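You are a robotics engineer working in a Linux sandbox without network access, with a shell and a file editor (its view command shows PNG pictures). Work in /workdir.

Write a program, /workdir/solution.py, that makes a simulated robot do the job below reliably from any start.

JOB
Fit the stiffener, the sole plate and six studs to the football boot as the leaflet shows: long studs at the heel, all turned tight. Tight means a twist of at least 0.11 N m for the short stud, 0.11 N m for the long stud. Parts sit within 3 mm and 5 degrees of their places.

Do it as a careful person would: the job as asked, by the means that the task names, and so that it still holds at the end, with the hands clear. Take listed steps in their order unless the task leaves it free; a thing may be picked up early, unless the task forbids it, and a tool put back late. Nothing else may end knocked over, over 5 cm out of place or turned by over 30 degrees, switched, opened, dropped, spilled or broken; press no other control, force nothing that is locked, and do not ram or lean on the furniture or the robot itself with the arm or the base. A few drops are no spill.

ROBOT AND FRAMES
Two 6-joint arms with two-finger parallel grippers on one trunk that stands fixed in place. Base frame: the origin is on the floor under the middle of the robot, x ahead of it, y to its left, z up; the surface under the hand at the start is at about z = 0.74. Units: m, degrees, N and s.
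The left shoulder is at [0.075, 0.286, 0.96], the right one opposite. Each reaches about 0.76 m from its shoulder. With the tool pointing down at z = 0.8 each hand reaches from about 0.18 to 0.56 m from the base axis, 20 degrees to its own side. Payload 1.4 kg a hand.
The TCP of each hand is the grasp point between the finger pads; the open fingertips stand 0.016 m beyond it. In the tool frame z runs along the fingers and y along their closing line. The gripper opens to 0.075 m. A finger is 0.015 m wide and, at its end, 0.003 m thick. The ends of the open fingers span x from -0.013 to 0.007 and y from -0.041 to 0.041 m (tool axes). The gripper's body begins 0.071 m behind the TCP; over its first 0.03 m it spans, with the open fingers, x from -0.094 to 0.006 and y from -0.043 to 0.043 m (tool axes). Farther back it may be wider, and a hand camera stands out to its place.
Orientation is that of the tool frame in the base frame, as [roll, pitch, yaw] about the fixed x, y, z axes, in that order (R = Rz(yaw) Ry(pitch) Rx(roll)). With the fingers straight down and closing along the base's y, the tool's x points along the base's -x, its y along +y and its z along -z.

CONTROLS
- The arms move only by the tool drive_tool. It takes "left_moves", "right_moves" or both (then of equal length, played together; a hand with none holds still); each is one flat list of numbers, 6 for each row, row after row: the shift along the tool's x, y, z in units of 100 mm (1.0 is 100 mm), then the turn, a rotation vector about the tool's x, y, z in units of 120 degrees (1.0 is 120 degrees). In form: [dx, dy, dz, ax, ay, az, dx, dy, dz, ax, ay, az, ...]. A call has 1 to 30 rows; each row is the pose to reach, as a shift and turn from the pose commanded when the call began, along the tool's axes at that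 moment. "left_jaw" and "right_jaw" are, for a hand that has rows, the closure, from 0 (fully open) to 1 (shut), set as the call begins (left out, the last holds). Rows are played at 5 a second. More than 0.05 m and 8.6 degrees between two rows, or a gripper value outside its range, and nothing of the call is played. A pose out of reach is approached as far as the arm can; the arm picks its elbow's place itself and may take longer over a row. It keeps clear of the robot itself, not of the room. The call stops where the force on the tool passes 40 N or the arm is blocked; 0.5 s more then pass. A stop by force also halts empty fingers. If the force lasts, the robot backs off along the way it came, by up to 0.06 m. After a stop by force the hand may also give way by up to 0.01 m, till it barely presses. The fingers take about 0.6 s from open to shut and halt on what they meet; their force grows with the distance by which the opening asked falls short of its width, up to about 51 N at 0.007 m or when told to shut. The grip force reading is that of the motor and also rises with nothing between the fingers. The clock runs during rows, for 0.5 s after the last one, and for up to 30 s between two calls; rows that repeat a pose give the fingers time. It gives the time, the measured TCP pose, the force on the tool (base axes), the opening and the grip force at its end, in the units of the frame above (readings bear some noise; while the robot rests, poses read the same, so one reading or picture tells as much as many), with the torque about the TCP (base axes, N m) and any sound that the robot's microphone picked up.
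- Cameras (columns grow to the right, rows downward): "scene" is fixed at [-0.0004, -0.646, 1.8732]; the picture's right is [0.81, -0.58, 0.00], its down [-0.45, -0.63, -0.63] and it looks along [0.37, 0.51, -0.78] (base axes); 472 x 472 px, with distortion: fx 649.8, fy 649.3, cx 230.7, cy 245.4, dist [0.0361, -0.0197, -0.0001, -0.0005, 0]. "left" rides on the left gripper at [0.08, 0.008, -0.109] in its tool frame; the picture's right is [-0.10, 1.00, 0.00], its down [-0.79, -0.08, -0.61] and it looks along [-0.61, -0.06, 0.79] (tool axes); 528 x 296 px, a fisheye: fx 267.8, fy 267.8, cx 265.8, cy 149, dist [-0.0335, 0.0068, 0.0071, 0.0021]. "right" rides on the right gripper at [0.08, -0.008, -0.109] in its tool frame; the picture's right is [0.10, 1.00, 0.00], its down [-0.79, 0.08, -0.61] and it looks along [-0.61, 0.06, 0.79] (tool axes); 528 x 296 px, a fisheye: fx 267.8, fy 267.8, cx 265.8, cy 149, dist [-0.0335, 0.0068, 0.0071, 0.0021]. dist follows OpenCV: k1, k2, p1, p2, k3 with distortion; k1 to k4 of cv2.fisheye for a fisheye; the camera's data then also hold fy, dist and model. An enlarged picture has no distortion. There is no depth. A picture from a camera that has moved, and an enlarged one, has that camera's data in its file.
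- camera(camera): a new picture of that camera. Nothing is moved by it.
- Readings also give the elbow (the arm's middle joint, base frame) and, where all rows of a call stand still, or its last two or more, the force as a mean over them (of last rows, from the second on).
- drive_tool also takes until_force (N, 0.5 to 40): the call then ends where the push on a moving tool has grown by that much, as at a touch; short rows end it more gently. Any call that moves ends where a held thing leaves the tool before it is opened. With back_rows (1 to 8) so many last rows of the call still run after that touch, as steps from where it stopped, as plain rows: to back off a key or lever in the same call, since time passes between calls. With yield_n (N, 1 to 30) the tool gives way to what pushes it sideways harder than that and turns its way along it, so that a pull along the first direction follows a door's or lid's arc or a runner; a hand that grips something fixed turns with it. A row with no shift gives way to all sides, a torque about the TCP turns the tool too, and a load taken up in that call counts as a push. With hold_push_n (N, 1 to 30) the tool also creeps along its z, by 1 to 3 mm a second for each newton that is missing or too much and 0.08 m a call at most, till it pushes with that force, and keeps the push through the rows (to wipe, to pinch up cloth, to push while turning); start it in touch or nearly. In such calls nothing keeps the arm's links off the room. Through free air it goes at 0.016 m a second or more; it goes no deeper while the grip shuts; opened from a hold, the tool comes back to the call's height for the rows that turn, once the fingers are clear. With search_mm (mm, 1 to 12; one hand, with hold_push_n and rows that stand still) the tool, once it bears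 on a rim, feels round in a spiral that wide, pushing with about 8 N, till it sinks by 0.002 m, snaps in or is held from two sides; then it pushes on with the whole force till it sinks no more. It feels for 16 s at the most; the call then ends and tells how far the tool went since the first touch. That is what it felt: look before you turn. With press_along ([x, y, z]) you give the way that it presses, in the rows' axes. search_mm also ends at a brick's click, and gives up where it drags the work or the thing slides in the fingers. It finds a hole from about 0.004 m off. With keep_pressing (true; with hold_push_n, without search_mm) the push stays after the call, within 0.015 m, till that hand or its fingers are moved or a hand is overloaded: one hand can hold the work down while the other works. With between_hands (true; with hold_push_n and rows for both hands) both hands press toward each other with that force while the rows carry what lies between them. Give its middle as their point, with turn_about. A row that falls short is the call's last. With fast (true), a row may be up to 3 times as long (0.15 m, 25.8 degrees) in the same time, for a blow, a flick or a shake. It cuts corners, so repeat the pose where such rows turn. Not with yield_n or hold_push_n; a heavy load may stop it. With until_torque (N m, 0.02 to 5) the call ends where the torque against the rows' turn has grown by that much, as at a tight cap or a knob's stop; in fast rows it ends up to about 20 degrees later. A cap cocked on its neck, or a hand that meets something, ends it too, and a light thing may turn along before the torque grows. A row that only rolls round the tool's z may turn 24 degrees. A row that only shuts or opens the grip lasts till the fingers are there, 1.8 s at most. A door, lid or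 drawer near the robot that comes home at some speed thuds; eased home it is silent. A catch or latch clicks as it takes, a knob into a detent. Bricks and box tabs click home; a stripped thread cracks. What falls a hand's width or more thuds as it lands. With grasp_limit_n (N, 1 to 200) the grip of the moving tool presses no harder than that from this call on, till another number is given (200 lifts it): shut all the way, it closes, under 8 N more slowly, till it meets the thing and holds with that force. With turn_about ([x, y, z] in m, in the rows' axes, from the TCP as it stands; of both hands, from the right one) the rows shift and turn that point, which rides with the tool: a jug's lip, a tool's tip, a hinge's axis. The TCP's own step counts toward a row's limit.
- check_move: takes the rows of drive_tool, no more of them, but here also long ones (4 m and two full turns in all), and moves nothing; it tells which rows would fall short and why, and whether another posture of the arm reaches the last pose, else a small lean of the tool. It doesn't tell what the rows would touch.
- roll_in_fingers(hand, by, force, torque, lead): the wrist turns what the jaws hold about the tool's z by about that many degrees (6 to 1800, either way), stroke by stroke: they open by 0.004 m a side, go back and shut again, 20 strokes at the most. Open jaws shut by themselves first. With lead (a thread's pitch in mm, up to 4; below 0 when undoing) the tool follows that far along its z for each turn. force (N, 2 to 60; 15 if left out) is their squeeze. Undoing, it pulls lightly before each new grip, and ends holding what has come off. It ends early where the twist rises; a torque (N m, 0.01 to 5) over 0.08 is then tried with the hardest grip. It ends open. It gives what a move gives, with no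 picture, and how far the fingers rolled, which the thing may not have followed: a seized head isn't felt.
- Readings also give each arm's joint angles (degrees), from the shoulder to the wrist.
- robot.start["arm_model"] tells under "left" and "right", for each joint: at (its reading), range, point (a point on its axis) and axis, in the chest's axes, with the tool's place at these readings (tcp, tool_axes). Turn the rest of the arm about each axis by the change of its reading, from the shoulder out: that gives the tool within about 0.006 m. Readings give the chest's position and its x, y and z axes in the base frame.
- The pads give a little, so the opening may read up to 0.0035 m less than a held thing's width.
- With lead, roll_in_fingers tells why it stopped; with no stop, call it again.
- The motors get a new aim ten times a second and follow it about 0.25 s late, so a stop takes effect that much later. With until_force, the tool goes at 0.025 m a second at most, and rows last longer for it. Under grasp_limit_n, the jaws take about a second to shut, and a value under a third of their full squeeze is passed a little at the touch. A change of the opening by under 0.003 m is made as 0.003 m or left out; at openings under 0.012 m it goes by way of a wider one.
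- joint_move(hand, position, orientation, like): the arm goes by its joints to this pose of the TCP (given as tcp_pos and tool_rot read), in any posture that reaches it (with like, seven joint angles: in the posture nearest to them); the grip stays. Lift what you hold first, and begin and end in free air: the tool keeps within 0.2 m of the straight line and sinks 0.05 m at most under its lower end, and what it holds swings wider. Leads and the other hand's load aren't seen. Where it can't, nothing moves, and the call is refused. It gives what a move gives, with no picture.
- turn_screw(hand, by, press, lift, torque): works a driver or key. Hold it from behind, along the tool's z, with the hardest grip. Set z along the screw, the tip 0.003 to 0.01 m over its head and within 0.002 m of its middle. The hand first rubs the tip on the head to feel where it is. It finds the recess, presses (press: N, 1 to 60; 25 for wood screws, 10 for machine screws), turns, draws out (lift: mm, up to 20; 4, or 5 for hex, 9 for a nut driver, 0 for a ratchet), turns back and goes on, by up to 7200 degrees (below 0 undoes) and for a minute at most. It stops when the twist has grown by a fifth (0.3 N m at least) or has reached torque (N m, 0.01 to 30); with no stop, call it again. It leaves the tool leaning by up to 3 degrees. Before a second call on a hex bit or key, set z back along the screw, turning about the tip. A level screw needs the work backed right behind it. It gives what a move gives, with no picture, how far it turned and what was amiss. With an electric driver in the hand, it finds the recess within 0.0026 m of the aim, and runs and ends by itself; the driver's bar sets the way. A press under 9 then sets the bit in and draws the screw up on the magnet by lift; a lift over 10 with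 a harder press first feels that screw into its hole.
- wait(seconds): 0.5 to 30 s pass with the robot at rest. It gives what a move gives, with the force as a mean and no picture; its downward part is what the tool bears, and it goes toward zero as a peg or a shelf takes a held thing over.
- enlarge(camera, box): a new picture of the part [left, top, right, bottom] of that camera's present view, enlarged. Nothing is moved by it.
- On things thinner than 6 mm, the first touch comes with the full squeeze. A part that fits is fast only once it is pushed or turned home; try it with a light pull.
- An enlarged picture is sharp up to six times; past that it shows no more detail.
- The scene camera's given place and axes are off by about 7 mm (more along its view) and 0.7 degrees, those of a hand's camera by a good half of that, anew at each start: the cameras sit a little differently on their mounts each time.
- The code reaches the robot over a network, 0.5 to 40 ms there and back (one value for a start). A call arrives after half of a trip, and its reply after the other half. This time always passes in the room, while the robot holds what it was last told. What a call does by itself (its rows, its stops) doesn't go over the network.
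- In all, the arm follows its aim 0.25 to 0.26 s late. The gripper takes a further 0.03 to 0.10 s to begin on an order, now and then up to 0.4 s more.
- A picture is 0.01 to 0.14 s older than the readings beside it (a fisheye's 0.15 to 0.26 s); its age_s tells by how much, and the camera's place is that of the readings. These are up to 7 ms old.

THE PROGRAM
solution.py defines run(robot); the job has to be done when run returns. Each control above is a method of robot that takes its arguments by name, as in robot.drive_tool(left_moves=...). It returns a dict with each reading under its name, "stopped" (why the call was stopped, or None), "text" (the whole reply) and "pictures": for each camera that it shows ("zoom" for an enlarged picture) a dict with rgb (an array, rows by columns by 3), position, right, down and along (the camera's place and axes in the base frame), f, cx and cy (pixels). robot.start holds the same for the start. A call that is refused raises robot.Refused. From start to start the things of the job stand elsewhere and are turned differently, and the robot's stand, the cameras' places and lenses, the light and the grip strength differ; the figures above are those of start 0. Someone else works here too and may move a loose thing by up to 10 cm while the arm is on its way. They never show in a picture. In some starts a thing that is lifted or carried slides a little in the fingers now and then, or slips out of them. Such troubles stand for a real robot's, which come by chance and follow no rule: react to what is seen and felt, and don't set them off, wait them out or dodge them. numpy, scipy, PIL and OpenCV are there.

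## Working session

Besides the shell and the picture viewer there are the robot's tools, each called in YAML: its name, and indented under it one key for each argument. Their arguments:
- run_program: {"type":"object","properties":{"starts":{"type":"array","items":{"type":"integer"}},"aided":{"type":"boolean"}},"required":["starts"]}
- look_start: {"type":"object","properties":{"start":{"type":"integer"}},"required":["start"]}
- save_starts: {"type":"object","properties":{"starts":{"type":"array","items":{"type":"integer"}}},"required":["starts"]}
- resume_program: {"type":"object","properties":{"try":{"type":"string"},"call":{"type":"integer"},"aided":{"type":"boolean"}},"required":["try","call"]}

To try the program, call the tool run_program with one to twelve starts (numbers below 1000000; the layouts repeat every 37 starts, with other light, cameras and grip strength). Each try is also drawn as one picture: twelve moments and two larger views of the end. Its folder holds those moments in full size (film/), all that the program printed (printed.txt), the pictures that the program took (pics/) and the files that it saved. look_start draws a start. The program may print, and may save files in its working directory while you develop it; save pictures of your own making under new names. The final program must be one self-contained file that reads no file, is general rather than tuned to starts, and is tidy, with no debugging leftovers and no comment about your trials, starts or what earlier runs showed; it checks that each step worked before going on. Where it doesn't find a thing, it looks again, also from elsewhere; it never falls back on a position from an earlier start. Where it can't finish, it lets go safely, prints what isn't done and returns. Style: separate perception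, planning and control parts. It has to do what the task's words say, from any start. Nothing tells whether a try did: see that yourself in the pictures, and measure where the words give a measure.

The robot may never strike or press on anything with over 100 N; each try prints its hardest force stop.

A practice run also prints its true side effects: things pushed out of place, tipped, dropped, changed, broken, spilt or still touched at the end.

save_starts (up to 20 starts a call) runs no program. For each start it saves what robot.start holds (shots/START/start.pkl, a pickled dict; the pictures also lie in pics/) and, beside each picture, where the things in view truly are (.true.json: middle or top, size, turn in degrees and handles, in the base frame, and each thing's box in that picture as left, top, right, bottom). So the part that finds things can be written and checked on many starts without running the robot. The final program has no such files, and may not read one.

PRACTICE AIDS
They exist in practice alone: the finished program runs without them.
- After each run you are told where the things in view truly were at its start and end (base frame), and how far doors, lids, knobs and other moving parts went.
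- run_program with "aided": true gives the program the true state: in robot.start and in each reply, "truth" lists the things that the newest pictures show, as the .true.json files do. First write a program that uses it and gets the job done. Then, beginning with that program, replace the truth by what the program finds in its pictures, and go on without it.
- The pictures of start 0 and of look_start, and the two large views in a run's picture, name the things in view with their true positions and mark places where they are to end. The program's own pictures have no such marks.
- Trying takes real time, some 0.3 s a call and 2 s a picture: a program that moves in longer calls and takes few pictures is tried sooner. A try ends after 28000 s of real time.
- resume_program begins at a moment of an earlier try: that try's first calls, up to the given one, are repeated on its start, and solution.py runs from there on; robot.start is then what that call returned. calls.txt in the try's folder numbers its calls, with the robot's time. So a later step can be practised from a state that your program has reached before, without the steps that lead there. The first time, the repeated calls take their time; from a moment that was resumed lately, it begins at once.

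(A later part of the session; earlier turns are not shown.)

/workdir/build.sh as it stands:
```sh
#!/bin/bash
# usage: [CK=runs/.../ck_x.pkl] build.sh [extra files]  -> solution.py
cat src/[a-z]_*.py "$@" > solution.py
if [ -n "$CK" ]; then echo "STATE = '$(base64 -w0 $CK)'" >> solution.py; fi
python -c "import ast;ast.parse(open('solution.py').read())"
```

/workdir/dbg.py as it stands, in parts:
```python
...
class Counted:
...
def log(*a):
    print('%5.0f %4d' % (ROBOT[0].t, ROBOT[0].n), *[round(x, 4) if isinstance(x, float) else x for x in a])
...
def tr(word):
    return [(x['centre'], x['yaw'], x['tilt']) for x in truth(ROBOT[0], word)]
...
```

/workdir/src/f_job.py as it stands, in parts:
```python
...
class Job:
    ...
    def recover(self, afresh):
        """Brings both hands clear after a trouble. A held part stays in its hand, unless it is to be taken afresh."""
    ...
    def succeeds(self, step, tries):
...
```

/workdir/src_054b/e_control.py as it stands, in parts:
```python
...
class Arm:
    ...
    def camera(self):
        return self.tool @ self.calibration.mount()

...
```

```bash
cd /workdir && for s in 501 502 503 507 509 510; do echo == $s; ls runs/056_start$s/pics | grep -E "_(left|right).png" | tr '\n' ' '; echo; done
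python - <<'E'
import cv2,glob,numpy as np,os,re
def tile(s,ks):
    out=[]
    for k in ks:
        f=glob.glob(f'runs/056_start{s}/pics/{k:03d}_*.png')[0]
        im=cv2.imread(f); h,w=im.shape[:2]; sc=min(300/w,220/h); im=cv2.resize(im,None,fx=sc,fy=sc)[::-1,::-1]
        t=np.zeros((220,300,3),np.uint8); t[:im.shape[0],:im.shape[1]]=im[:220,:300]
        cv2.putText(t,f'{s}:{k}',(3,14),0,0.5,(0,255,255),1); out.append(t)
    return np.hstack(out)
def nums(s): return sorted(int(os.path.basename(f).split('_')[0]) for f in glob.glob(f'runs/056_start{s}/pics/*.png'))
def lefts(s): return sorted(int(os.path.basename(f).split('_')[0]) for f in glob.glob(f'runs/056_start{s}/pics/*_left.png'))
rows=[]
for s,c in ((501,101),(510,171)):
    n=nums(s); rows.append(tile(s,[k for k in n if k<c][-2:]+[k for k in n if k>c][:3]))
for s in (502,509):
    n=nums(s); L=[k for k in lefts(s) if k>70]
    rows.append(tile(s,[L[0]]+[k for k in n if k<L[1]][-2:]+[k for k in n if k>=L[1]][:2]))
cv2.imwrite('v/r56.png',np.vstack(rows))
E
```

```text
== 501
000_left.png 000_right.png 007_left.png 050_right.png 089_left.png 128_left.png 130_left.png 201_left.png 258_right.png 
== 502
000_left.png 000_right.png 007_left.png 051_right.png 092_left.png 105_left.png 161_left.png 225_right.png 
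== 503
000_left.png 000_right.png 007_left.png 050_right.png 090_left.png 154_left.png 214_left.png 326_right.png 
== 507
000_left.png 000_right.png 007_left.png 050_right.png 090_left.png 192_left.png 271_left.png 342_left.png 444_right.png 
== 509
000_left.png 000_right.png 007_left.png 051_right.png 092_left.png 105_left.png 161_left.png 226_right.png 
== 510
000_left.png 000_right.png 007_left.png 050_right.png 090_left.png 182_left.png 208_left.png 215_left.png 298_right.png 
```

View /workdir/v/r56.png

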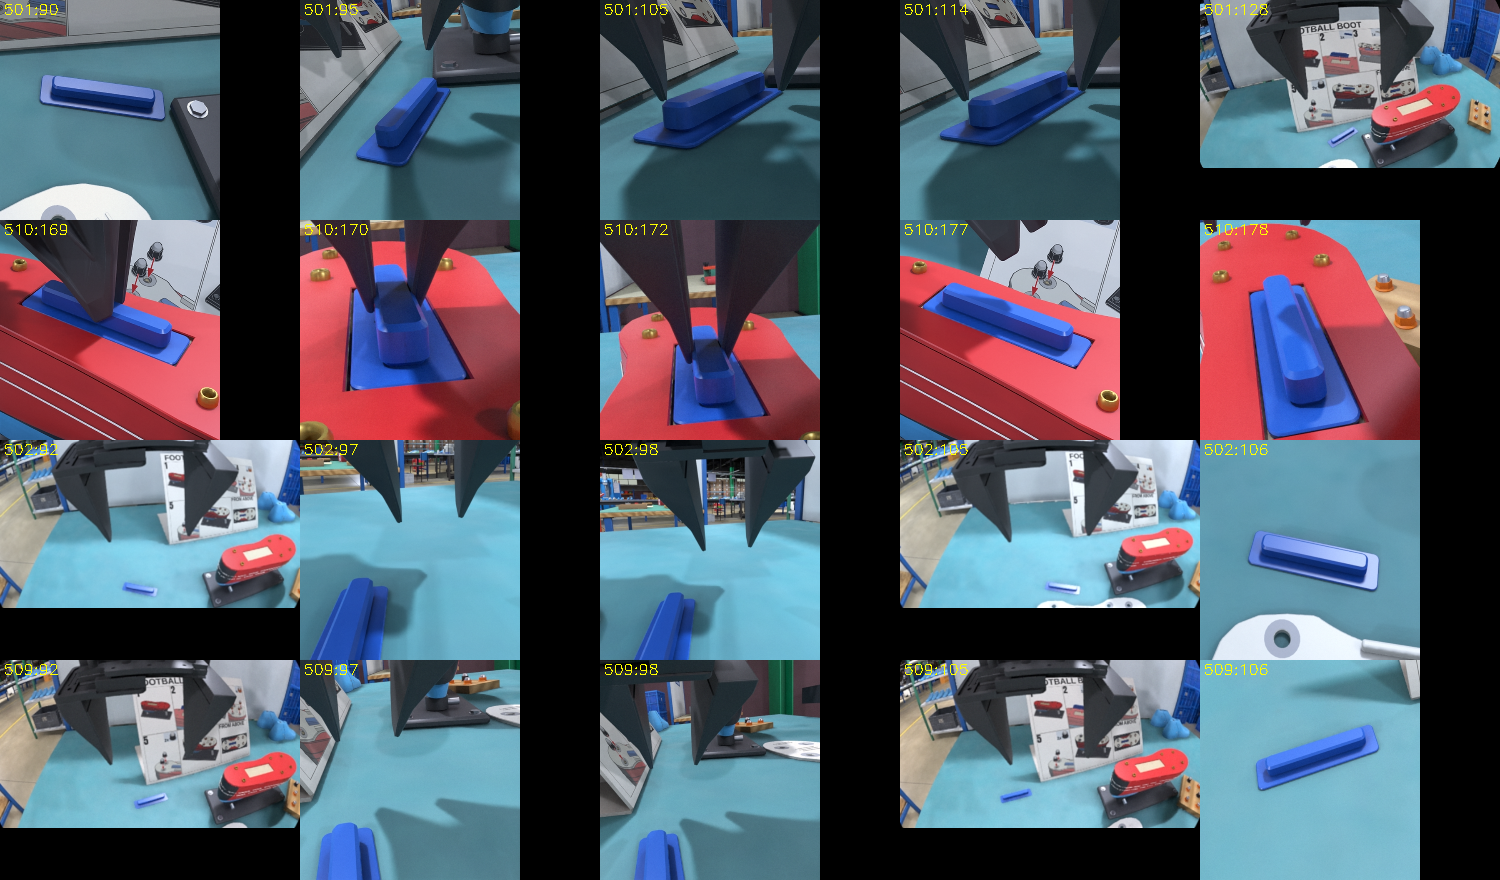

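```bash
cd /workdir && python - <<'E'
import cv2,glob,numpy as np,os,re
def tile(s,ks):
    out=[]
    for k in ks:
        f=glob.glob(f'runs/056_start{s}/pics/{k:03d}_*.png')[0]
        im=cv2.imread(f); h,w=im.shape[:2]; sc=min(260/w,260/h); im=cv2.resize(im,None,fx=sc,fy=sc,interpolation=cv2.INTER_AREA)[::-1,::-1]
        t=np.zeros((260,260,3),np.uint8); t[:im.shape[0],:im.shape[1]]=im[:260,:260]
        cv2.putText(t,f'{s}:{k}',(3,14),0,0.5,(0,255,255),1); out.append(t)
    return np.hstack(out)
def nums(s): return sorted(int(os.path.basename(f).split('_')[0]) for f in glob.glob(f'runs/056_start{s}/pics/*.png'))
rows=[]
n=nums(510); rows.append(tile(510,[182]+[k for k in n if k<208][-1:]+[k for k in n if k>=208][:3]+[k for k in n if k>=215][:2]))
for s,c in ((503,154),(507,192),(507,271)):
    n=nums(s); b=[k for k in n if k<c]; rows.append(tile(s,b[-8:-6]+b[-4:-2]+b[-1:]+[k for k in n if k>=c][:2]))
cv2.imwrite('v/r56b.png',np.vstack(rows))
E
grep -n -A8 "def is_seated" src/d_planning.py; grep -n -A22 "def backed_off" src/d_planning.py
```

```text
239:def is_seated(offset):
240-    """Whether a flat part, that far off its seat, lies in it."""
241-    return (norm(offset[:2, 3]) < 1.8 * MM and offset[2, 3] < 1.0 * MM and abs(yaw_of(offset)) < 1.8
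242-            and tilt_of(offset) < 2.5)
243-
244-
245-def balls_at(tool, gap):
246-    balls = hand_balls(gap)
247-    return carry(tool, balls[:, :3]), balls[:, 3]
223:def backed_off(side, tool, height):
224-    """The pose from which the shoulder alone lowers the fingertips by that much to this pose."""
225-    q = solve_joints(side, tool)
226-    if q is None:
227-        return shift(z=height) @ tool
228-    return forward(side, q + np.eye(6)[1] * height / levers(side, q, FINGER_CORNER)[2, 1])
229-
230-
231-def level_as(goal, tool, point, degrees):
232-    """The goal, but leaning about the point as the tool does if that is within so many degrees of it."""
233-    turn = tool[:3, :3] @ goal[:3, :3].T
234-    lean = turn @ rot_z(-yaw_of(turn))
235-    centre = carry(goal, point)
236-    return goal if tilt_of(lean) > degrees else pose(lean, centre) @ shift(*-centre) @ goal
237-
238-
239-def is_seated(offset):
240-    """Whether a flat part, that far off its seat, lies in it."""
241-    return (norm(offset[:2, 3]) < 1.8 * MM and offset[2, 3] < 1.0 * MM and abs(yaw_of(offset)) < 1.8
242-            and tilt_of(offset) < 2.5)
243-
244-
245-def balls_at(tool, gap):
```

View /workdir/v/r56b.png

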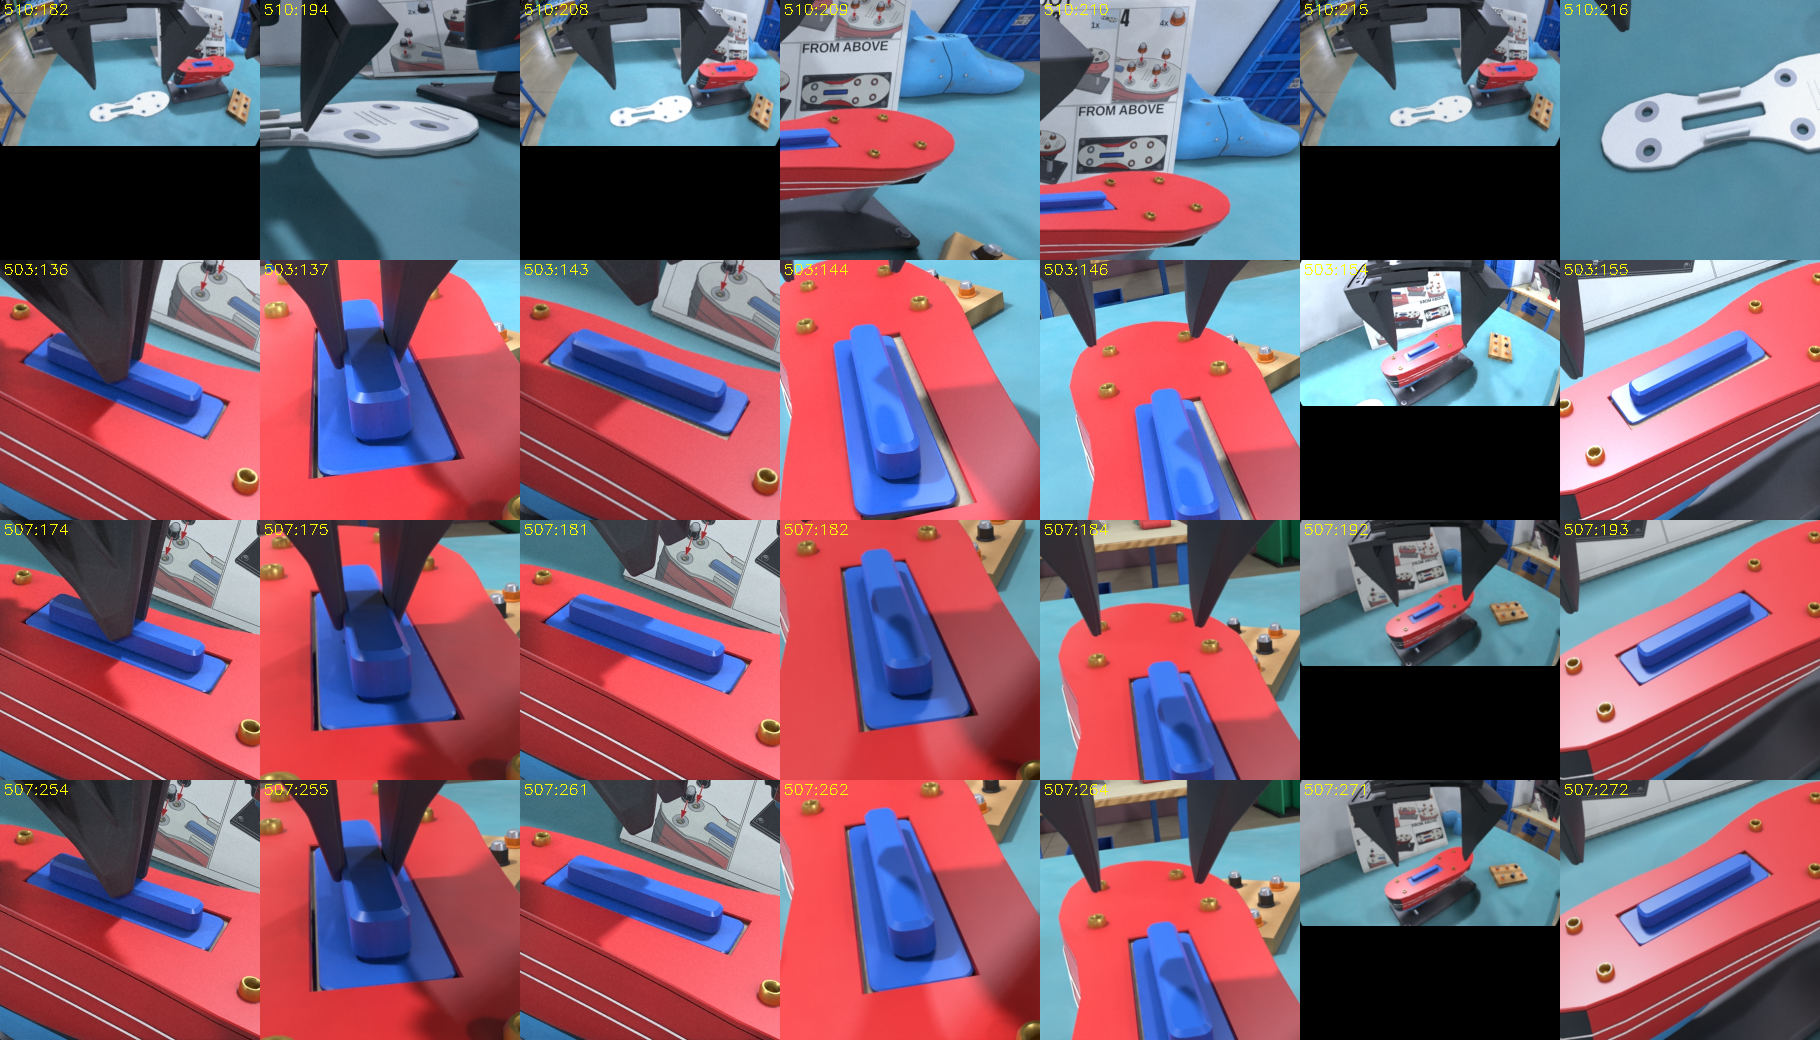

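```bash
cd /workdir && for d in runs/05[0135]*; do [ -f $d/log.txt ] && { echo -n "$d: "; awk '/ lay /{l=$0} /sightings/{s=$0} /let go/{print l; print s; print $0; exit}' $d/log.txt | sed -E 's/^ *[0-9]+ +[0-9]+ +//' | tr '\n' ' '; echo; }; done | cut -c1-220
cat > stiff.py <<'E'

def run(robot):
    import sys, contextlib
    robot = Counted(robot)
    with open('log.txt', 'w', buffering=1) as f, contextlib.redirect_stdout(f):
        job = Job(robot)
        job.succeeds(job.prepare, 3)
        for k in range(4):
            job.succeeds(job.fit_stiffener, 1)
            job.robot.camera(camera='left'); job.robot.camera(camera='right')
            log('TRUTH', tr('stiffener'))
            job.recover(False)
    print(''.join(l for l in open('log.txt') if l.startswith(('Trouble', 'Not done', 'All parts')) or 'let go' in l or 'TRUTH' in l)[-1200:])
E
./build.sh dbg.py stiff.py
```

```text
runs/051_start109: lay (0.6 -0.6 0.6 | -1.4 0.5 0.3) sightings ['(-1.0 2.1 -1.9 | -2.6 0.6 1.3)', '(-1.2 -0.5 0.1 | 2.2 0.3 0.2)'] let go (0.5 -0.9 0.3 | -2.5 0.4 0.5) 
runs/051_start112: lay (0.5 0.0 0.6 | -0.2 0.2 -0.1) sightings ['(-0.6 1.1 -1.4 | -2.6 0.5 1.2)', '(-0.3 -0.1 -0.2 | 0.3 0.0 -0.0)'] let go (0.5 -0.1 0.3 | -1.7 0.1 -0.0) 
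runs/051_start119: lay (0.4 0.5 0.7 | -0.4 0.4 -0.2) sightings ['(-0.3 1.5 -1.6 | -0.6 -0.1 0.8)', '(-1.1 -0.1 0.2 | 1.5 0.1 0.4)'] let go (0.8 0.4 0.2 | -0.7 0.1 0.3) 
runs/051_start124: lay (-0.1 0.6 0.6 | 0.1 0.4 -0.1) sightings ['(-0.4 0.8 -1.0 | -0.9 0.0 0.9)', '(-0.8 -0.1 0.3 | -0.3 0.0 0.3)'] let go (-0.1 0.4 0.3 | -0.8 0.2 0.4) 
runs/051_start125: lay (0.8 -0.3 0.6 | -1.2 0.3 0.5) sightings ['(-0.7 1.9 -1.6 | -0.9 0.1 0.3)', '(-1.0 0.2 0.1 | 1.4 -0.0 -0.0)'] let go (0.7 -0.1 0.3 | -1.4 0.1 0.5) 
runs/051_start146: lay (-0.1 -0.5 0.8 | -1.3 0.5 0.4) sightings ['(-0.5 1.8 -1.6 | -1.0 0.0 0.5)', '(-0.1 0.4 -0.4 | 1.5 -0.1 -0.3)'] let go (-0.1 -0.1 0.3 | -1.4 0.2 0.2) 
runs/051_start183: lay (0.2 0.5 0.6 | 0.4 0.3 -0.2) sightings ['(-0.5 0.6 -0.9 | -0.8 0.2 0.9)', '(-0.6 -0.1 0.1 | 0.1 0.1 0.5)'] let go (0.2 0.4 0.4 | -0.3 0.2 0.4) 
runs/051_start205: lay (0.2 -0.0 0.6 | -0.2 0.5 0.3) sightings ['(-0.9 1.3 -1.2 | -0.8 0.1 0.6)', '(-1.7 -0.0 -0.0 | 0.5 -0.7 -0.2)'] let go (0.0 0.0 0.3 | -0.9 0.1 0.1) 
runs/051_start242: lay (0.0 -0.5 0.8 | -1.0 0.5 0.1) sightings ['(-1.3 2.9 -2.5 | -2.2 0.6 1.4)', '(-1.0 0.0 0.2 | 1.6 0.2 -0.3)'] let go (0.0 -0.5 0.5 | -2.2 0.3 -0.0) 
runs/053_start304: lay (-0.0 0.5 0.6 | -0.2 0.4 -0.3) sightings ['(-0.8 1.3 -1.4 | -1.3 0.1 1.2)', '(0.1 -0.4 -0.2 | 1.4 0.2 0.4)'] let go (0.0 0.2 0.4 | -0.6 0.2 0.2) 
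runs/053_start309: lay (0.0 -0.2 0.8 | -0.9 0.6 0.4) sightings ['(-0.6 2.0 -1.7 | -0.8 0.3 0.9)', '(-0.0 0.2 -0.5 | 1.2 -0.3 -0.3)'] let go (0.1 0.0 0.3 | -1.1 0.1 0.2) 
runs/053_start331: lay (0.3 0.3 0.5 | -0.0 0.3 0.4) sightings ['(-0.3 1.0 -0.9 | -1.3 0.3 0.8)', '(-0.2 0.0 -0.0 | 0.1 -0.2 0.1)'] let go (0.3 0.4 0.3 | -0.9 0.2 0.5) 
runs/053_start400: lay (0.5 -0.3 0.8 | -1.1 0.4 0.6) sightings ['(-0.5 1.5 -1.3 | -1.1 0.1 0.1)', '(-1.2 0.4 0.0 | 1.0 -0.1 -1.3)'] let go (0.4 -0.0 0.3 | -1.6 -0.1 -0.5) 
runs/053_start401: lay (0.4 -0.2 0.7 | -0.5 0.1 -0.3) sightings ['(-0.4 0.8 -1.1 | -1.7 0.5 1.1)', '(-0.7 -0.1 -0.1 | 0.3 0.2 -0.2)'] let go (0.3 -0.3 0.3 | -1.5 0.0 -0.2) 
runs/053_start402: lay (0.5 -0.5 0.6 | -1.8 0.4 0.1) sightings ['(-0.8 2.3 -1.8 | -1.3 0.4 1.1)', '(-1.6 0.1 0.4 | 2.3 0.1 -0.2)'] let go (0.5 -0.4 0.3 | -2.2 0.1 -0.0) 
runs/053_start403: lay (0.0 0.5 0.6 | -0.1 0.4 -0.4) sightings ['(-0.1 0.4 -0.7 | -1.4 0.1 1.1)', '(-0.5 -0.1 0.1 | 0.6 0.0 0.2)'] let go (0.2 0.4 0.4 | -1.0 0.1 -0.1) 
runs/053_start404: lay (-0.1 0.4 0.8 | 0.9 0.2 0.2) sightings ['(-0.6 1.1 -1.5 | -2.4 0.4 0.7)', '(-0.4 -0.3 -0.2 | 0.1 0.4 -0.1)'] let go (-0.1 0.1 0.4 | -0.9 0.2 0.2) 
runs/053_start405: lay (-0.2 -0.5 0.8 | -0.9 0.5 0.3) sightings ['(-1.1 2.6 -2.3 | -2.4 0.3 1.0)', '(-0.9 -0.6 -0.0 | 1.7 0.6 0.2)'] let go (-0.3 -0.9 0.5 | -2.5 0.5 0.5) 
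runs/053_start406: lay (-0.1 0.5 0.9 | 0.7 -0.0 -0.4) sightings ['(-0.5 0.8 -1.3 | -1.8 0.3 0.8)', '(-0.9 -0.0 -0.0 | 0.2 0.5 0.1)'] let go (-0.2 0.4 0.4 | -0.7 0.1 -0.1) 
runs/053_start407: lay (0.1 0.5 0.7 | 0.3 0.5 -0.0) sightings ['(-0.6 1.3 -1.5 | -1.6 0.2 1.1)', '(0.1 -0.3 -0.1 | -0.3 -0.1 0.3)'] let go (0.2 0.2 0.5 | -0.9 0.2 0.3) 
runs/053_start408: lay (-0.1 -0.6 0.7 | -1.5 0.4 0.4) sightings ['(-0.8 2.5 -1.9 | -1.6 0.5 1.0)', '(-0.9 0.2 0.2 | 1.4 -0.0 -0.2)'] let go (0.0 -0.4 0.4 | -2.4 0.2 0.2) 
runs/055_start308: lay (0.3 0.2 0.5 | 0.2 0.4 0.4) sightings ['(-0.8 1.7 -1.4 | -1.1 0.5 1.1)', '(-0.5 -0.0 -0.0 | 0.4 -0.2 0.1)'] let go (0.2 0.2 0.3 | -0.6 0.2 0.5) 
runs/055_start311: lay (0.4 -0.3 0.6 | -1.2 0.6 0.4) sightings ['(-0.5 1.1 -1.1 | -1.6 0.0 0.6)', '(-0.2 0.1 -0.3 | 1.4 -0.4 -0.4)'] let go (0.3 -0.2 0.3 | -1.9 0.1 0.1) 
runs/055_start312: lay (0.4 0.1 0.7 | 0.6 0.4 -0.2) sightings ['(-1.5 1.9 -1.8 | -1.2 0.5 1.3)', '(-0.2 -0.1 -0.2 | -0.2 0.2 -0.3)'] let go (0.2 -0.0 0.5 | -0.4 0.2 -0.2) 
runs/055_start317: lay (-0.2 0.5 0.7 | 0.4 0.4 -0.2) sightings ['(-0.5 1.0 -1.1 | -1.2 0.1 0.9)', '(-0.5 -0.0 -0.1 | -0.1 -0.0 0.3)'] let go (-0.3 0.5 0.3 | -0.6 0.2 0.2) 
runs/055_start319: lay (-0.2 -0.2 0.9 | -1.6 0.4 0.1) sightings ['(-0.6 1.9 -1.7 | 0.1 0.0 0.7)', '(0.5 0.3 -0.7 | 1.5 -0.0 -0.3)'] let go (-0.1 0.1 0.3 | -1.1 0.2 -0.1) 
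runs/055_start409: lay (0.4 0.6 0.7 | 0.9 0.3 -0.1) sightings ['(0.0 -0.3 -0.2 | -1.5 -0.1 0.5)', '(-0.8 -0.1 0.0 | -0.5 0.2 0.2)'] let go (0.3 0.5 0.3 | -0.3 0.2 0.2) 
runs/055_start410: lay (0.5 -0.4 0.7 | -1.3 0.4 0.1) sightings ['(-0.6 1.5 -1.4 | -1.9 0.4 1.0)', '(-3.7 -0.1 1.4 | 1.9 1.0 -0.1)'] let go (0.4 -0.5 0.5 | -2.3 0.4 0.2) 
runs/055_start411: lay (0.5 0.5 0.7 | 0.2 0.4 0.2) sightings ['(-0.1 0.4 -0.9 | -0.4 -0.7 -0.4)', '(-1.2 -0.0 0.3 | 0.8 0.2 0.1)'] let go (0.7 0.5 0.3 | 0.1 0.1 0.3) 
```

run_program:
  starts: [507,503,311,317]
  aided: true

```text
start 507: the program ran to its end; ended at 454 s after 377 calls; force stops 0; side effects: none; picture: runs/057_start507/film.png
truly, at the start (base frame, m): stiffener middle [0.555, 0.275, 0.746], turned -109.0 degrees; sole plate middle [0.425, 0.299, 0.746], turned -105.0 degrees; short stud middle [0.422, -0.23, 0.763], turned -123.0 degrees; short stud middle [0.367, -0.314, 0.763], turned -123.0 degrees; short stud middle [0.464, -0.258, 0.763], turned -123.0 degrees; short stud middle [0.436, -0.3, 0.763], turned -123.0 degrees; long stud middle [0.394, -0.272, 0.765], turned -123.0 degrees; long stud middle [0.409, -0.341, 0.765], turned -123.0 degrees; stud block middle [0.415, -0.286, 0.749], turned -123.0 degrees
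truly, at the end (base frame, m): stiffener middle [0.53, 0.032, 0.869], turned 90.0 degrees; sole plate middle [0.425, 0.299, 0.746], turned -105.0 degrees; short stud middle [0.422, -0.23, 0.763], turned -123.0 degrees; short stud middle [0.367, -0.314, 0.763], turned -123.0 degrees; short stud middle [0.464, -0.258, 0.763], turned -123.0 degrees; short stud middle [0.436, -0.3, 0.763], turned -123.0 degrees; long stud middle [0.394, -0.272, 0.765], turned -123.0 degrees; long stud middle [0.409, -0.341, 0.765], turned -123.0 degrees; stud block middle [0.415, -0.286, 0.749], turned -123.0 degrees
  153  142 let go (0.7 -0.6 0.3 | -2.5 0.1 0.1)
  153  144 TRUTH [([0.529, 0.031, 0.869], 90.0, 0)]
  247  217 let go (0.7 0.5 0.3 | -0.5 0.0 -0.0)
  247  219 TRUTH [([0.53, 0.031, 0.869], 90.0, 0)]
  346  295 let go (-0.4 0.4 0.4 | -0.7 0.3 0.3)
  346  297 TRUTH [([0.53, 0.033, 0.869], 90.0, 0)]
  443  371 let go (-0.1 0.2 0.3 | -1.1 0.1 0.1)
  443  373 TRUTH [([0.53, 0.032, 0.869], 90.0, 0)]

start 503: the program ran to its end; ended at 466 s after 382 calls; force stops 0; side effects: none; picture: runs/057_start503/film.png
truly, at the start (base frame, m): stiffener middle [0.648, 0.287, 0.746], turned -105.0 degrees; sole plate middle [0.492, 0.318, 0.746], turned -80.0 degrees; short stud middle [0.409, -0.267, 0.763], turned -60.0 degrees; short stud middle [0.459, -0.354, 0.763], turned -60.0 degrees; short stud middle [0.452, -0.242, 0.763], turned -60.0 degrees; short stud middle [0.477, -0.285, 0.763], turned -60.0 degrees; long stud middle [0.434, -0.31, 0.765], turned -60.0 degrees; long stud middle [0.503, -0.328, 0.765], turned -60.0 degrees; stud block middle [0.456, -0.298, 0.749], turned -60.0 degrees
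truly, at the end (base frame, m): stiffener middle [0.53, 0.032, 0.869], turned 90.0 degrees; sole plate middle [0.492, 0.318, 0.746], turned -80.0 degrees; short stud middle [0.409, -0.267, 0.763], turned -60.0 degrees; short stud middle [0.459, -0.354, 0.763], turned -60.0 degrees; short stud middle [0.452, -0.242, 0.763], turned -60.0 degrees; short stud middle [0.477, -0.285, 0.763], turned -60.0 degrees; long stud middle [0.434, -0.31, 0.765], turned -60.0 degrees; long stud middle [0.503, -0.328, 0.765], turned -60.0 degrees; stud block middle [0.456, -0.298, 0.749], turned -60.0 degrees
  177  171 let go (0.6 0.4 0.2 | -1.1 0.0 0.3)
  177  173 TRUTH [([0.53, 0.031, 0.869], 90.0, 0)]
  273  242 let go (-0.3 0.5 0.3 | -0.8 0.1 0.2)
  273  244 TRUTH [([0.53, 0.032, 0.869], 90.0, 0)]
  364  310 let go (0.5 -0.1 0.2 | -1.8 -0.0 0.0)
  364  312 TRUTH [([0.53, 0.031, 0.869], 90.0, 0)]
  455  376 let go (0.5 -0.0 0.1 | -1.9 -0.1 -0.2)
  455  378 TRUTH [([0.53, 0.032, 0.869], 90.0, 0)]

start 311: the program ran to its end; ended at 435 s after 349 calls; force stops 0; side effects: none; picture: runs/057_start311/film.png
truly, at the start (base frame, m): stiffener middle [0.63, 0.25, 0.746], turned -114.0 degrees; sole plate middle [0.397, 0.293, 0.746], turned -64.0 degrees; short stud middle [0.371, -0.135, 0.763], turned -69.0 degrees; short stud middle [0.406, -0.229, 0.763], turned -69.0 degrees; short stud middle [0.418, -0.118, 0.763], turned -69.0 degrees; short stud middle [0.435, -0.165, 0.763], turned -69.0 degrees; long stud middle [0.388, -0.182, 0.765], turned -69.0 degrees; long stud middle [0.453, -0.211, 0.765], turned -69.0 degrees; stud block middle [0.412, -0.173, 0.749], turned -69.0 degrees
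truly, at the end (base frame, m): stiffener middle [0.53, 0.032, 0.869], turned 90.0 degrees; sole plate middle [0.397, 0.293, 0.746], turned -64.0 degrees; short stud middle [0.371, -0.135, 0.763], turned -69.0 degrees; short stud middle [0.406, -0.229, 0.763], turned -69.0 degrees; short stud middle [0.418, -0.118, 0.763], turned -69.0 degrees; short stud middle [0.435, -0.165, 0.763], turned -69.0 degrees; long stud middle [0.388, -0.182, 0.765], turned -69.0 degrees; long stud middle [0.453, -0.211, 0.765], turned -69.0 degrees; stud block middle [0.412, -0.173, 0.749], turned -69.0 degrees
  159  141 let go (0.1 -0.0 0.4 | -0.8 0.3 0.3)
  159  143 TRUTH [([0.53, 0.032, 0.869], 90.0, 0)]
  240  202 let go (0.1 0.1 0.4 | -0.4 0.3 0.2)
  240  204 TRUTH [([0.53, 0.032, 0.869], 90.0, 0)]
  328  272 let go (-0.0 -1.1 0.6 | -2.3 0.6 0.6)
  328  274 TRUTH [([0.529, 0.032, 0.869], 90.0, 0)]
  423  343 let go (0.2 -0.1 0.7 | -0.8 0.3 0.4)
  423  345 TRUTH [([0.53, 0.032, 0.869], 90.0, 0)]

start 317: the program ran to its end; ended at 380 s after 317 calls; force stops 0; side effects: none; picture: runs/057_start317/film.png
truly, at the start (base frame, m): stiffener middle [0.563, 0.313, 0.746], turned -108.0 degrees; sole plate middle [0.432, 0.203, 0.746], turned -103.0 degrees; short stud middle [0.368, -0.184, 0.763], turned -63.0 degrees; short stud middle [0.414, -0.273, 0.763], turned -63.0 degrees; short stud middle [0.413, -0.161, 0.763], turned -63.0 degrees; short stud middle [0.436, -0.206, 0.763], turned -63.0 degrees; long stud middle [0.391, -0.229, 0.765], turned -63.0 degrees; long stud middle [0.459, -0.25, 0.765], turned -63.0 degrees; stud block middle [0.413, -0.217, 0.749], turned -63.0 degrees
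truly, at the end (base frame, m): stiffener middle [0.53, 0.032, 0.869], turned 90.0 degrees; sole plate middle [0.432, 0.203, 0.746], turned -103.0 degrees; short stud middle [0.368, -0.184, 0.763], turned -63.0 degrees; short stud middle [0.414, -0.273, 0.763], turned -63.0 degrees; short stud middle [0.413, -0.161, 0.763], turned -63.0 degrees; short stud middle [0.436, -0.206, 0.763], turned -63.0 degrees; long stud middle [0.391, -0.229, 0.765], turned -63.0 degrees; long stud middle [0.459, -0.25, 0.765], turned -63.0 degrees; stud block middle [0.413, -0.217, 0.749], turned -63.0 degrees
  133  122 let go (-0.3 -0.0 0.2 | -1.7 0.0 0.1)
  133  124 TRUTH [([0.53, 0.032, 0.869], 90.0, 0)]
  202  175 let go (-0.4 0.5 0.2 | -0.9 0.1 0.1)
  202  177 TRUTH [([0.53, 0.032, 0.869], 90.0, 0)]
  291  249 let go (-0.1 -0.8 0.2 | -3.3 0.2 0.2)
Trouble: the stiffener has left its seat.
  291  254 TRUTH [([0.529, 0.032, 0.869], 90.0, 0)]
  368  311 let go (-0.1 0.5 0.3 | -0.4 0.2 0.2)
  368  313 TRUTH [([0.53, 0.032, 0.869], 90.0, 0)]
```

```bash
cd /workdir && cp final_056.py solution.py; for d in runs/057*; do echo == $d; grep -E " lay |let go|sightings|TRUTH|Trouble|pressed" $d/log.txt | grep -B5 -A2 "let go" | cut -c1-170; done
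```

```text
== runs/057_start311
  151  128 lay (0.4 1.0 5.7 | 0.4 -0.3 0.1)
  154  130 pressed
  154  134    sightings ['(-1.1 2.0 -0.7 | -0.4 0.9 1.0)', '(-3.4 0.0 1.2 | 0.2 1.5 0.4)']
  154  134 lay (0.1 -0.2 0.7 | -0.8 0.7 0.6)
  159  141    sightings ['(-0.7 1.7 -1.4 | -1.0 0.1 0.6)', '(0.4 0.2 -0.4 | 1.5 -0.3 -0.4)']
  159  141 let go (0.1 -0.0 0.4 | -0.8 0.3 0.3)
  159  143 TRUTH [([0.53, 0.032, 0.869], 90.0, 0)]
  221  180    sightings ['(0.1 0.9 0.3 | -0.5 -0.2 -0.4)', '(-0.2 1.6 -0.2 | -0.2 0.2 0.2)']
--
  232  189 lay (-0.0 1.7 6.4 | 1.6 -0.3 0.1)
  236  191 pressed
  236  195    sightings ['(-0.8 1.5 -0.8 | -1.1 0.7 0.8)', '(-2.3 0.4 1.0 | 0.1 1.3 -0.4)']
  236  195 lay (-0.1 0.5 0.6 | 0.3 0.5 -0.1)
  240  202    sightings ['(-0.7 1.6 -1.7 | -1.5 0.2 1.2)', '(0.5 -0.5 -0.3 | 0.9 -0.1 0.2)']
  240  202 let go (0.1 0.1 0.4 | -0.4 0.3 0.2)
  240  204 TRUTH [([0.53, 0.032, 0.869], 90.0, 0)]
  306  243    sightings ['(0.7 1.5 0.1 | -0.9 -0.1 -0.5)', '(-0.2 2.5 -0.8 | -0.1 0.1 -0.0)']
--
  320  259 lay (0.3 0.9 6.8 | 1.1 -0.6 0.1)
  324  261 pressed
  324  265    sightings ['(-1.4 1.9 -1.3 | -1.2 1.2 0.9)', '(-2.6 -0.3 0.5 | 0.0 1.6 0.3)']
  324  265 lay (0.0 -0.4 0.8 | -0.7 0.6 0.5)
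  328  272    sightings ['(-1.4 2.8 -2.6 | -2.8 0.7 1.3)', '(-0.1 -1.0 -0.4 | 1.5 0.3 0.1)']
  328  272 let go (-0.0 -1.1 0.6 | -2.3 0.6 0.6)
  328  274 TRUTH [([0.529, 0.032, 0.869], 90.0, 0)]
  410  323    sightings ['(1.4 0.1 0.5 | -0.6 -0.6 -0.4)', '(-0.4 1.0 -0.1 | 0.2 -0.1 0.2)']
--
  414  330 lay (0.3 0.8 5.2 | 0.7 -0.3 0.2)
  418  332 pressed
  418  336    sightings ['(-0.7 2.4 -0.9 | -0.6 0.9 1.0)', '(-2.1 0.2 0.9 | 0.4 1.4 0.4)']
  418  336 lay (0.1 -0.2 0.7 | -0.6 0.7 0.7)
  423  343    sightings ['(-0.8 1.8 -1.5 | -1.6 0.1 0.6)', '(0.7 0.2 -0.0 | 1.1 -0.3 -0.4)']
  423  343 let go (0.2 -0.1 0.7 | -0.8 0.3 0.4)
  423  345 TRUTH [([0.53, 0.032, 0.869], 90.0, 0)]
== runs/057_start317
  123  109 lay (0.6 1.9 7.7 | 1.2 -0.2 -0.0)
  127  111 pressed
  127  115    sightings ['(-0.6 1.8 -0.7 | -1.3 0.6 1.0)', '(0.7 -0.3 0.6 | 0.7 0.5 -0.0)']
  127  115 lay (-0.0 -0.0 0.6 | -0.4 0.3 0.0)
  133  122    sightings ['(-0.9 1.7 -1.5 | -1.8 0.4 1.1)', '(-0.7 -0.1 -0.3 | 1.3 0.0 0.0)']
  133  122 let go (-0.3 -0.0 0.2 | -1.7 0.0 0.1)
  133  124 TRUTH [([0.53, 0.032, 0.869], 90.0, 0)]
  194  162    sightings ['(0.0 -0.3 1.4 | -0.6 -0.3 -0.3)', '(-0.9 0.3 1.3 | -0.2 0.1 0.1)']
  194  162 lay (-0.0 1.7 7.6 | 0.5 -0.2 -0.0)
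  198  164 pressed
  198  168    sightings ['(-0.8 1.1 -0.0 | -0.4 0.3 0.7)', '(-3.3 0.8 1.6 | 1.4 1.5 -0.3)']
  198  168 lay (-0.3 0.5 0.6 | -0.3 0.4 -0.1)
  202  175    sightings ['(-0.3 0.8 -0.8 | -0.6 0.1 0.9)', '(-0.8 -0.0 -0.2 | -0.3 -0.3 0.2)']
  202  175 let go (-0.4 0.5 0.2 | -0.9 0.1 0.1)
  202  177 TRUTH [([0.53, 0.032, 0.869], 90.0, 0)]
  259  210    sightings ['(-0.0 0.1 1.5 | -0.4 -0.0 -0.3)', '(-1.0 0.6 1.5 | 0.1 0.4 0.2)']
--
  283  234 lay (0.5 0.9 6.1 | 0.8 0.1 -0.0)
  287  236 pressed
  287  240    sightings ['(-1.4 2.2 -1.3 | -2.3 0.6 1.4)', '(-2.4 -0.1 0.9 | 0.1 0.9 0.3)']
  287  240 lay (-0.1 -0.7 0.8 | -1.5 0.5 0.3)
  291  249    sightings ['(-1.1 2.9 -2.3 | -2.3 0.6 1.3)', '(-0.3 -0.4 -1.6 | 1.9 -1.4 -0.0)']
  291  249 let go (-0.1 -0.8 0.2 | -3.3 0.2 0.2)
Trouble: the stiffener has left its seat.
    raise Trouble("the %s has left its seat" % thing.name)
--
  360  298 lay (0.3 1.2 5.1 | -0.0 -0.4 0.1)
  364  300 pressed
  364  304    sightings ['(-0.1 -0.2 0.1 | -0.5 0.3 0.1)', '(-2.9 0.4 1.0 | 1.2 1.4 -0.3)']
  364  304 lay (-0.0 0.6 0.7 | -0.1 0.3 -0.2)
  368  311    sightings ['(-0.4 0.9 -1.1 | -0.6 0.2 0.9)', '(-0.5 -0.0 -0.2 | 1.0 0.2 0.2)']
  368  311 let go (-0.1 0.5 0.3 | -0.4 0.2 0.2)
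  368  313 TRUTH [([0.53, 0.032, 0.869], 90.0, 0)]
== runs/057_start503
  168  158 lay (1.0 1.3 6.1 | 0.5 -0.1 0.2)
  172  160 pressed
  172  164    sightings ['(-0.9 -0.3 -1.1 | -1.3 0.1 0.3)', '(-1.1 -1.4 -0.3 | 1.0 0.3 0.1)']
  172  164 lay (0.7 0.3 0.3 | -0.8 0.0 0.3)
  177  171    sightings ['(-0.5 1.2 -0.7 | -0.3 0.2 0.3)', '(-0.7 0.0 0.1 | 0.6 0.2 0.1)']
  177  171 let go (0.6 0.4 0.2 | -1.1 0.0 0.3)
  177  173 TRUTH [([0.53, 0.031, 0.869], 90.0, 0)]
  255  220    sightings ['(1.4 -2.8 1.8 | 0.2 -0.5 -0.7)', '(-0.0 -1.6 1.3 | 0.4 0.2 -0.0)']
--
  265  229 lay (0.4 1.5 6.9 | 1.2 -0.7 0.1)
  268  231 pressed
  268  235    sightings ['(-1.0 -0.7 -0.6 | -1.4 0.6 0.2)', '(-1.0 -1.1 -0.0 | 1.0 1.1 0.0)']
  268  235 lay (0.0 0.4 0.6 | 0.1 0.1 0.1)
  273  242    sightings ['(-0.5 0.6 -0.7 | -1.1 0.2 0.4)', '(-0.9 0.0 -0.0 | 0.3 0.3 -0.0)']
  273  242 let go (-0.3 0.5 0.3 | -0.8 0.1 0.2)
  273  244 TRUTH [([0.53, 0.032, 0.869], 90.0, 0)]
  345  288    sightings ['(1.4 -2.1 1.7 | 0.3 -0.3 -0.8)', '(0.2 -0.9 1.1 | 0.5 0.5 -0.0)']
--
  356  297 lay (0.9 0.9 6.4 | 1.8 -0.4 -0.1)
  360  299 pressed
  360  303    sightings ['(-1.0 0.7 -1.1 | -2.4 0.9 1.1)', '(-0.9 -1.2 0.3 | 0.5 0.5 -0.0)']
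  360  303 lay (0.6 -0.0 0.5 | -0.4 0.0 -0.1)
  364  310    sightings ['(-0.6 1.4 -1.3 | -2.1 0.5 1.0)', '(-0.9 -0.2 0.1 | 0.7 0.2 -0.0)']
  364  310 let go (0.5 -0.1 0.2 | -1.8 -0.0 0.0)
  364  312 TRUTH [([0.53, 0.031, 0.869], 90.0, 0)]
  440  355    sightings ['(0.6 -1.5 1.2 | -0.5 -0.5 -0.6)', '(-0.5 -1.2 1.4 | 0.3 0.2 0.0)']
--
  447  363 lay (1.0 1.0 6.9 | 1.8 -0.8 -0.1)
  450  365 pressed
  450  369    sightings ['(-0.5 0.6 -0.6 | -1.4 0.6 0.5)', '(-1.0 -0.2 0.3 | 0.7 0.5 0.1)']
  450  369 lay (0.6 0.1 0.7 | 0.2 -0.2 0.0)
  455  376    sightings ['(-0.6 1.5 -1.6 | -2.5 0.7 0.7)', '(-0.9 -0.2 -0.2 | 0.3 0.5 -0.3)']
  455  376 let go (0.5 -0.0 0.1 | -1.9 -0.1 -0.2)
  455  378 TRUTH [([0.53, 0.032, 0.869], 90.0, 0)]
== runs/057_start507
  145  129 lay (0.9 0.3 4.2 | 1.6 0.1 -0.2)
  148  131 pressed
  148  135    sightings ['(-1.2 3.8 -1.9 | -2.4 1.0 1.4)', '(-2.2 -0.1 1.4 | -0.8 0.7 0.1)']
  148  135 lay (0.8 -0.6 0.8 | -1.5 0.2 -0.0)
  153  142    sightings ['(-1.3 2.8 -2.3 | -2.5 0.9 1.5)', '(-0.3 -0.2 -0.6 | 2.4 0.0 0.1)']
  153  142 let go (0.7 -0.6 0.3 | -2.5 0.1 0.1)
  153  144 TRUTH [([0.529, 0.031, 0.869], 90.0, 0)]
  214  181    sightings ['(1.6 -5.5 1.3 | 0.3 -0.4 -0.3)', '(0.2 -4.8 1.0 | 0.5 0.3 0.5)']
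--
  238  204 lay (0.8 0.9 6.6 | 1.6 -0.4 -0.3)
  242  206 pressed
  242  210    sightings ['(-0.6 0.5 -0.2 | -1.3 0.3 0.5)', '(-1.8 0.0 1.3 | 0.9 1.4 -0.4)']
  242  210 lay (-0.4 0.6 0.6 | 0.3 0.3 -0.3)
  247  217    sightings ['(0.7 1.0 -1.1 | -0.9 -0.1 0.5)', '(0.2 -0.0 0.2 | 0.2 0.0 0.2)']
  247  217 let go (0.7 0.5 0.3 | -0.5 0.0 -0.0)
  247  219 TRUTH [([0.53, 0.031, 0.869], 90.0, 0)]
  312  257    sightings ['(1.8 -5.4 0.9 | 0.0 -0.1 -0.3)', '(0.5 -4.7 0.7 | 0.3 0.5 0.4)']
--
  338  282 lay (0.4 1.0 5.7 | 1.3 0.1 -0.0)
  341  284 pressed
  341  288    sightings ['(-0.5 1.6 -0.7 | -1.0 0.1 0.5)', '(-2.2 0.5 1.6 | 1.3 1.3 -0.6)']
  341  288 lay (-0.4 0.6 0.6 | 0.3 0.4 -0.2)
  346  295    sightings ['(-0.7 1.2 -1.3 | -1.0 -0.0 0.8)', '(-0.9 -0.1 0.5 | -0.2 0.3 0.4)']
  346  295 let go (-0.4 0.4 0.4 | -0.7 0.3 0.3)
  346  297 TRUTH [([0.53, 0.033, 0.869], 90.0, 0)]
  421  343    sightings ['(3.2 -5.5 1.1 | 0.4 -0.6 -0.3)', '(2.1 -5.2 1.0 | 0.3 -0.1 0.2)']
--
  435  358 lay (0.4 0.9 5.0 | 0.6 -0.3 -0.1)
  438  360 pressed
  438  364    sightings ['(-0.4 1.2 -0.5 | -1.3 0.8 1.1)', '(-2.3 0.2 1.5 | 0.9 1.6 -0.6)']
  438  364 lay (-0.1 0.3 0.5 | -0.5 0.3 -0.4)
  443  371    sightings ['(-0.6 1.2 -1.2 | -0.8 0.3 1.3)', '(-0.9 -0.0 0.3 | 0.2 0.1 0.3)']
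  443  371 let go (-0.1 0.2 0.3 | -1.1 0.1 0.1)
  443  373 TRUTH [([0.53, 0.032, 0.869], 90.0, 0)]
```

```bash
cd /workdir && for f in runs/*/log.txt; do awk -v f=$f '/CHECKPOINT step/{s=$2} /^Trouble.*(left the tool|slid|lost the stud|no .* stud is left)/{print f, "after", s, substr($0,1,110)}' $f; done; echo; for f in runs/*/printed.txt; do d=$(dirname $f); [ -f $d/log.txt ] || grep -H -E "left the tool|slid|lost the stud|Not done" $f | cut -c1-150; done | grep -v " held (" | tail -40; echo; ls -d runs/0[3-5]* | wc -l; grep -l "All parts" runs/*/printed.txt | wc -l; grep -H "Not done" runs/0[4-5]*/printed.txt | cut -c1-150
```

```text
runs/035_start6/log.txt after step6 Trouble: no short stud is left in the block.
runs/037_start25/log.txt after step2 Trouble: the left arm was stopped (stopped in row 7 (left hand): the held thing left the tool; the commanded p
runs/039_start18/log.txt after step2 Trouble: the sole plate has slid far in the fingers.
runs/039_start24/log.txt after step3 Trouble: a stud has slid in the fingers.
runs/039_start24/log.txt after step3 Trouble: a stud has slid in the fingers.
runs/043_start109/log.txt after step7 Trouble: a stud has slid in the fingers.
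runs/043_start109/log.txt after step7 Trouble: a stud has slid in the fingers.
runs/043_start109/log.txt after step7 Trouble: a stud has slid in the fingers.
runs/043_start109/log.txt after step8 Trouble: a stud has slid in the fingers.
runs/048_start205/log.txt after step7 Trouble: a stud has slid in the fingers.
runs/048_start205/log.txt after step7 Trouble: a stud has slid in the fingers.
runs/048_start205/log.txt after step7 Trouble: a stud has slid in the fingers.
runs/048_start205/log.txt after step7 Trouble: a stud has slid in the fingers.
runs/048_start205/log.txt after step7 Trouble: a stud has slid in the fingers.
runs/048_start205/log.txt after step7 Trouble: a stud has slid in the fingers.
runs/051_start242/log.txt after step2 Trouble: the left arm was stopped (stopped in row 4 (left hand): the held thing left the tool; the commanded p
runs/051_start242/log.txt after step2 Trouble: the left arm was stopped (stopped in row 7 (left hand): the held thing left the tool; the commanded p

runs/027_start1/printed.txt:<run_path>.Trouble: the right arm was stopped (stopped in row 5 (right hand): the held thing left the tool; the commanded 
runs/031_start0/printed.txt:Trouble: the left arm was stopped (stopped in row 6 (left hand): the held thing left the tool; the commanded pose is now t
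runs/031_start6/printed.txt:Not done: the short stud no. 1, the short stud no. 2, the short stud no. 3, the short stud no. 4, the long stud no. 5, the
runs/031_start9/printed.txt:Not done: the sole plate, the short stud no. 1, the short stud no. 2, the short stud no. 3, the short stud no. 4, the long
runs/047_start205/printed.txt:Trouble: a stud has slid in the fingers.
runs/047_start205/printed.txt:Trouble: a stud has slid in the fingers.
runs/047_start205/printed.txt:Trouble: a stud has slid in the fingers.
runs/047_start205/printed.txt:Trouble: a stud has slid in the fingers.
runs/047_start205/printed.txt:Trouble: a stud has slid in the fingers.
runs/047_start205/printed.txt:Trouble: a stud has slid in the fingers.
runs/047_start205/printed.txt:Not done: stud 5 (long), stud 6 (long).
runs/052_start304/printed.txt:Trouble: a stud has slid in the fingers.
runs/054_start312/printed.txt:Trouble: the sole plate has slid far in the fingers.
runs/054_start312/printed.txt:Trouble: the sole plate has slid far in the fingers.
runs/054_start317/printed.txt:Trouble: the left arm was stopped (stopped in row 6 (left hand): the held thing left the tool; the commanded pose is now
runs/054_start319/printed.txt:Trouble: the fingers have lost the stud.
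runs/056_start501/printed.txt:Trouble: the left arm was stopped (stopped in row 6 (left hand): the held thing left the tool; the commanded pose is now
runs/056_start510/printed.txt:Trouble: the left arm was stopped (stopped in row 6 (left hand): the held thing left the tool; the commanded pose is now

155
121
runs/044_start133/printed.txt:Not done: the short stud no. 3, the short stud no. 4, the long stud no. 5, the long stud no. 6.
runs/047_start205/printed.txt:Not done: stud 5 (long), stud 6 (long).
runs/048_start205/printed.txt:Not done: stud 5 (long), stud 6 (long).
```

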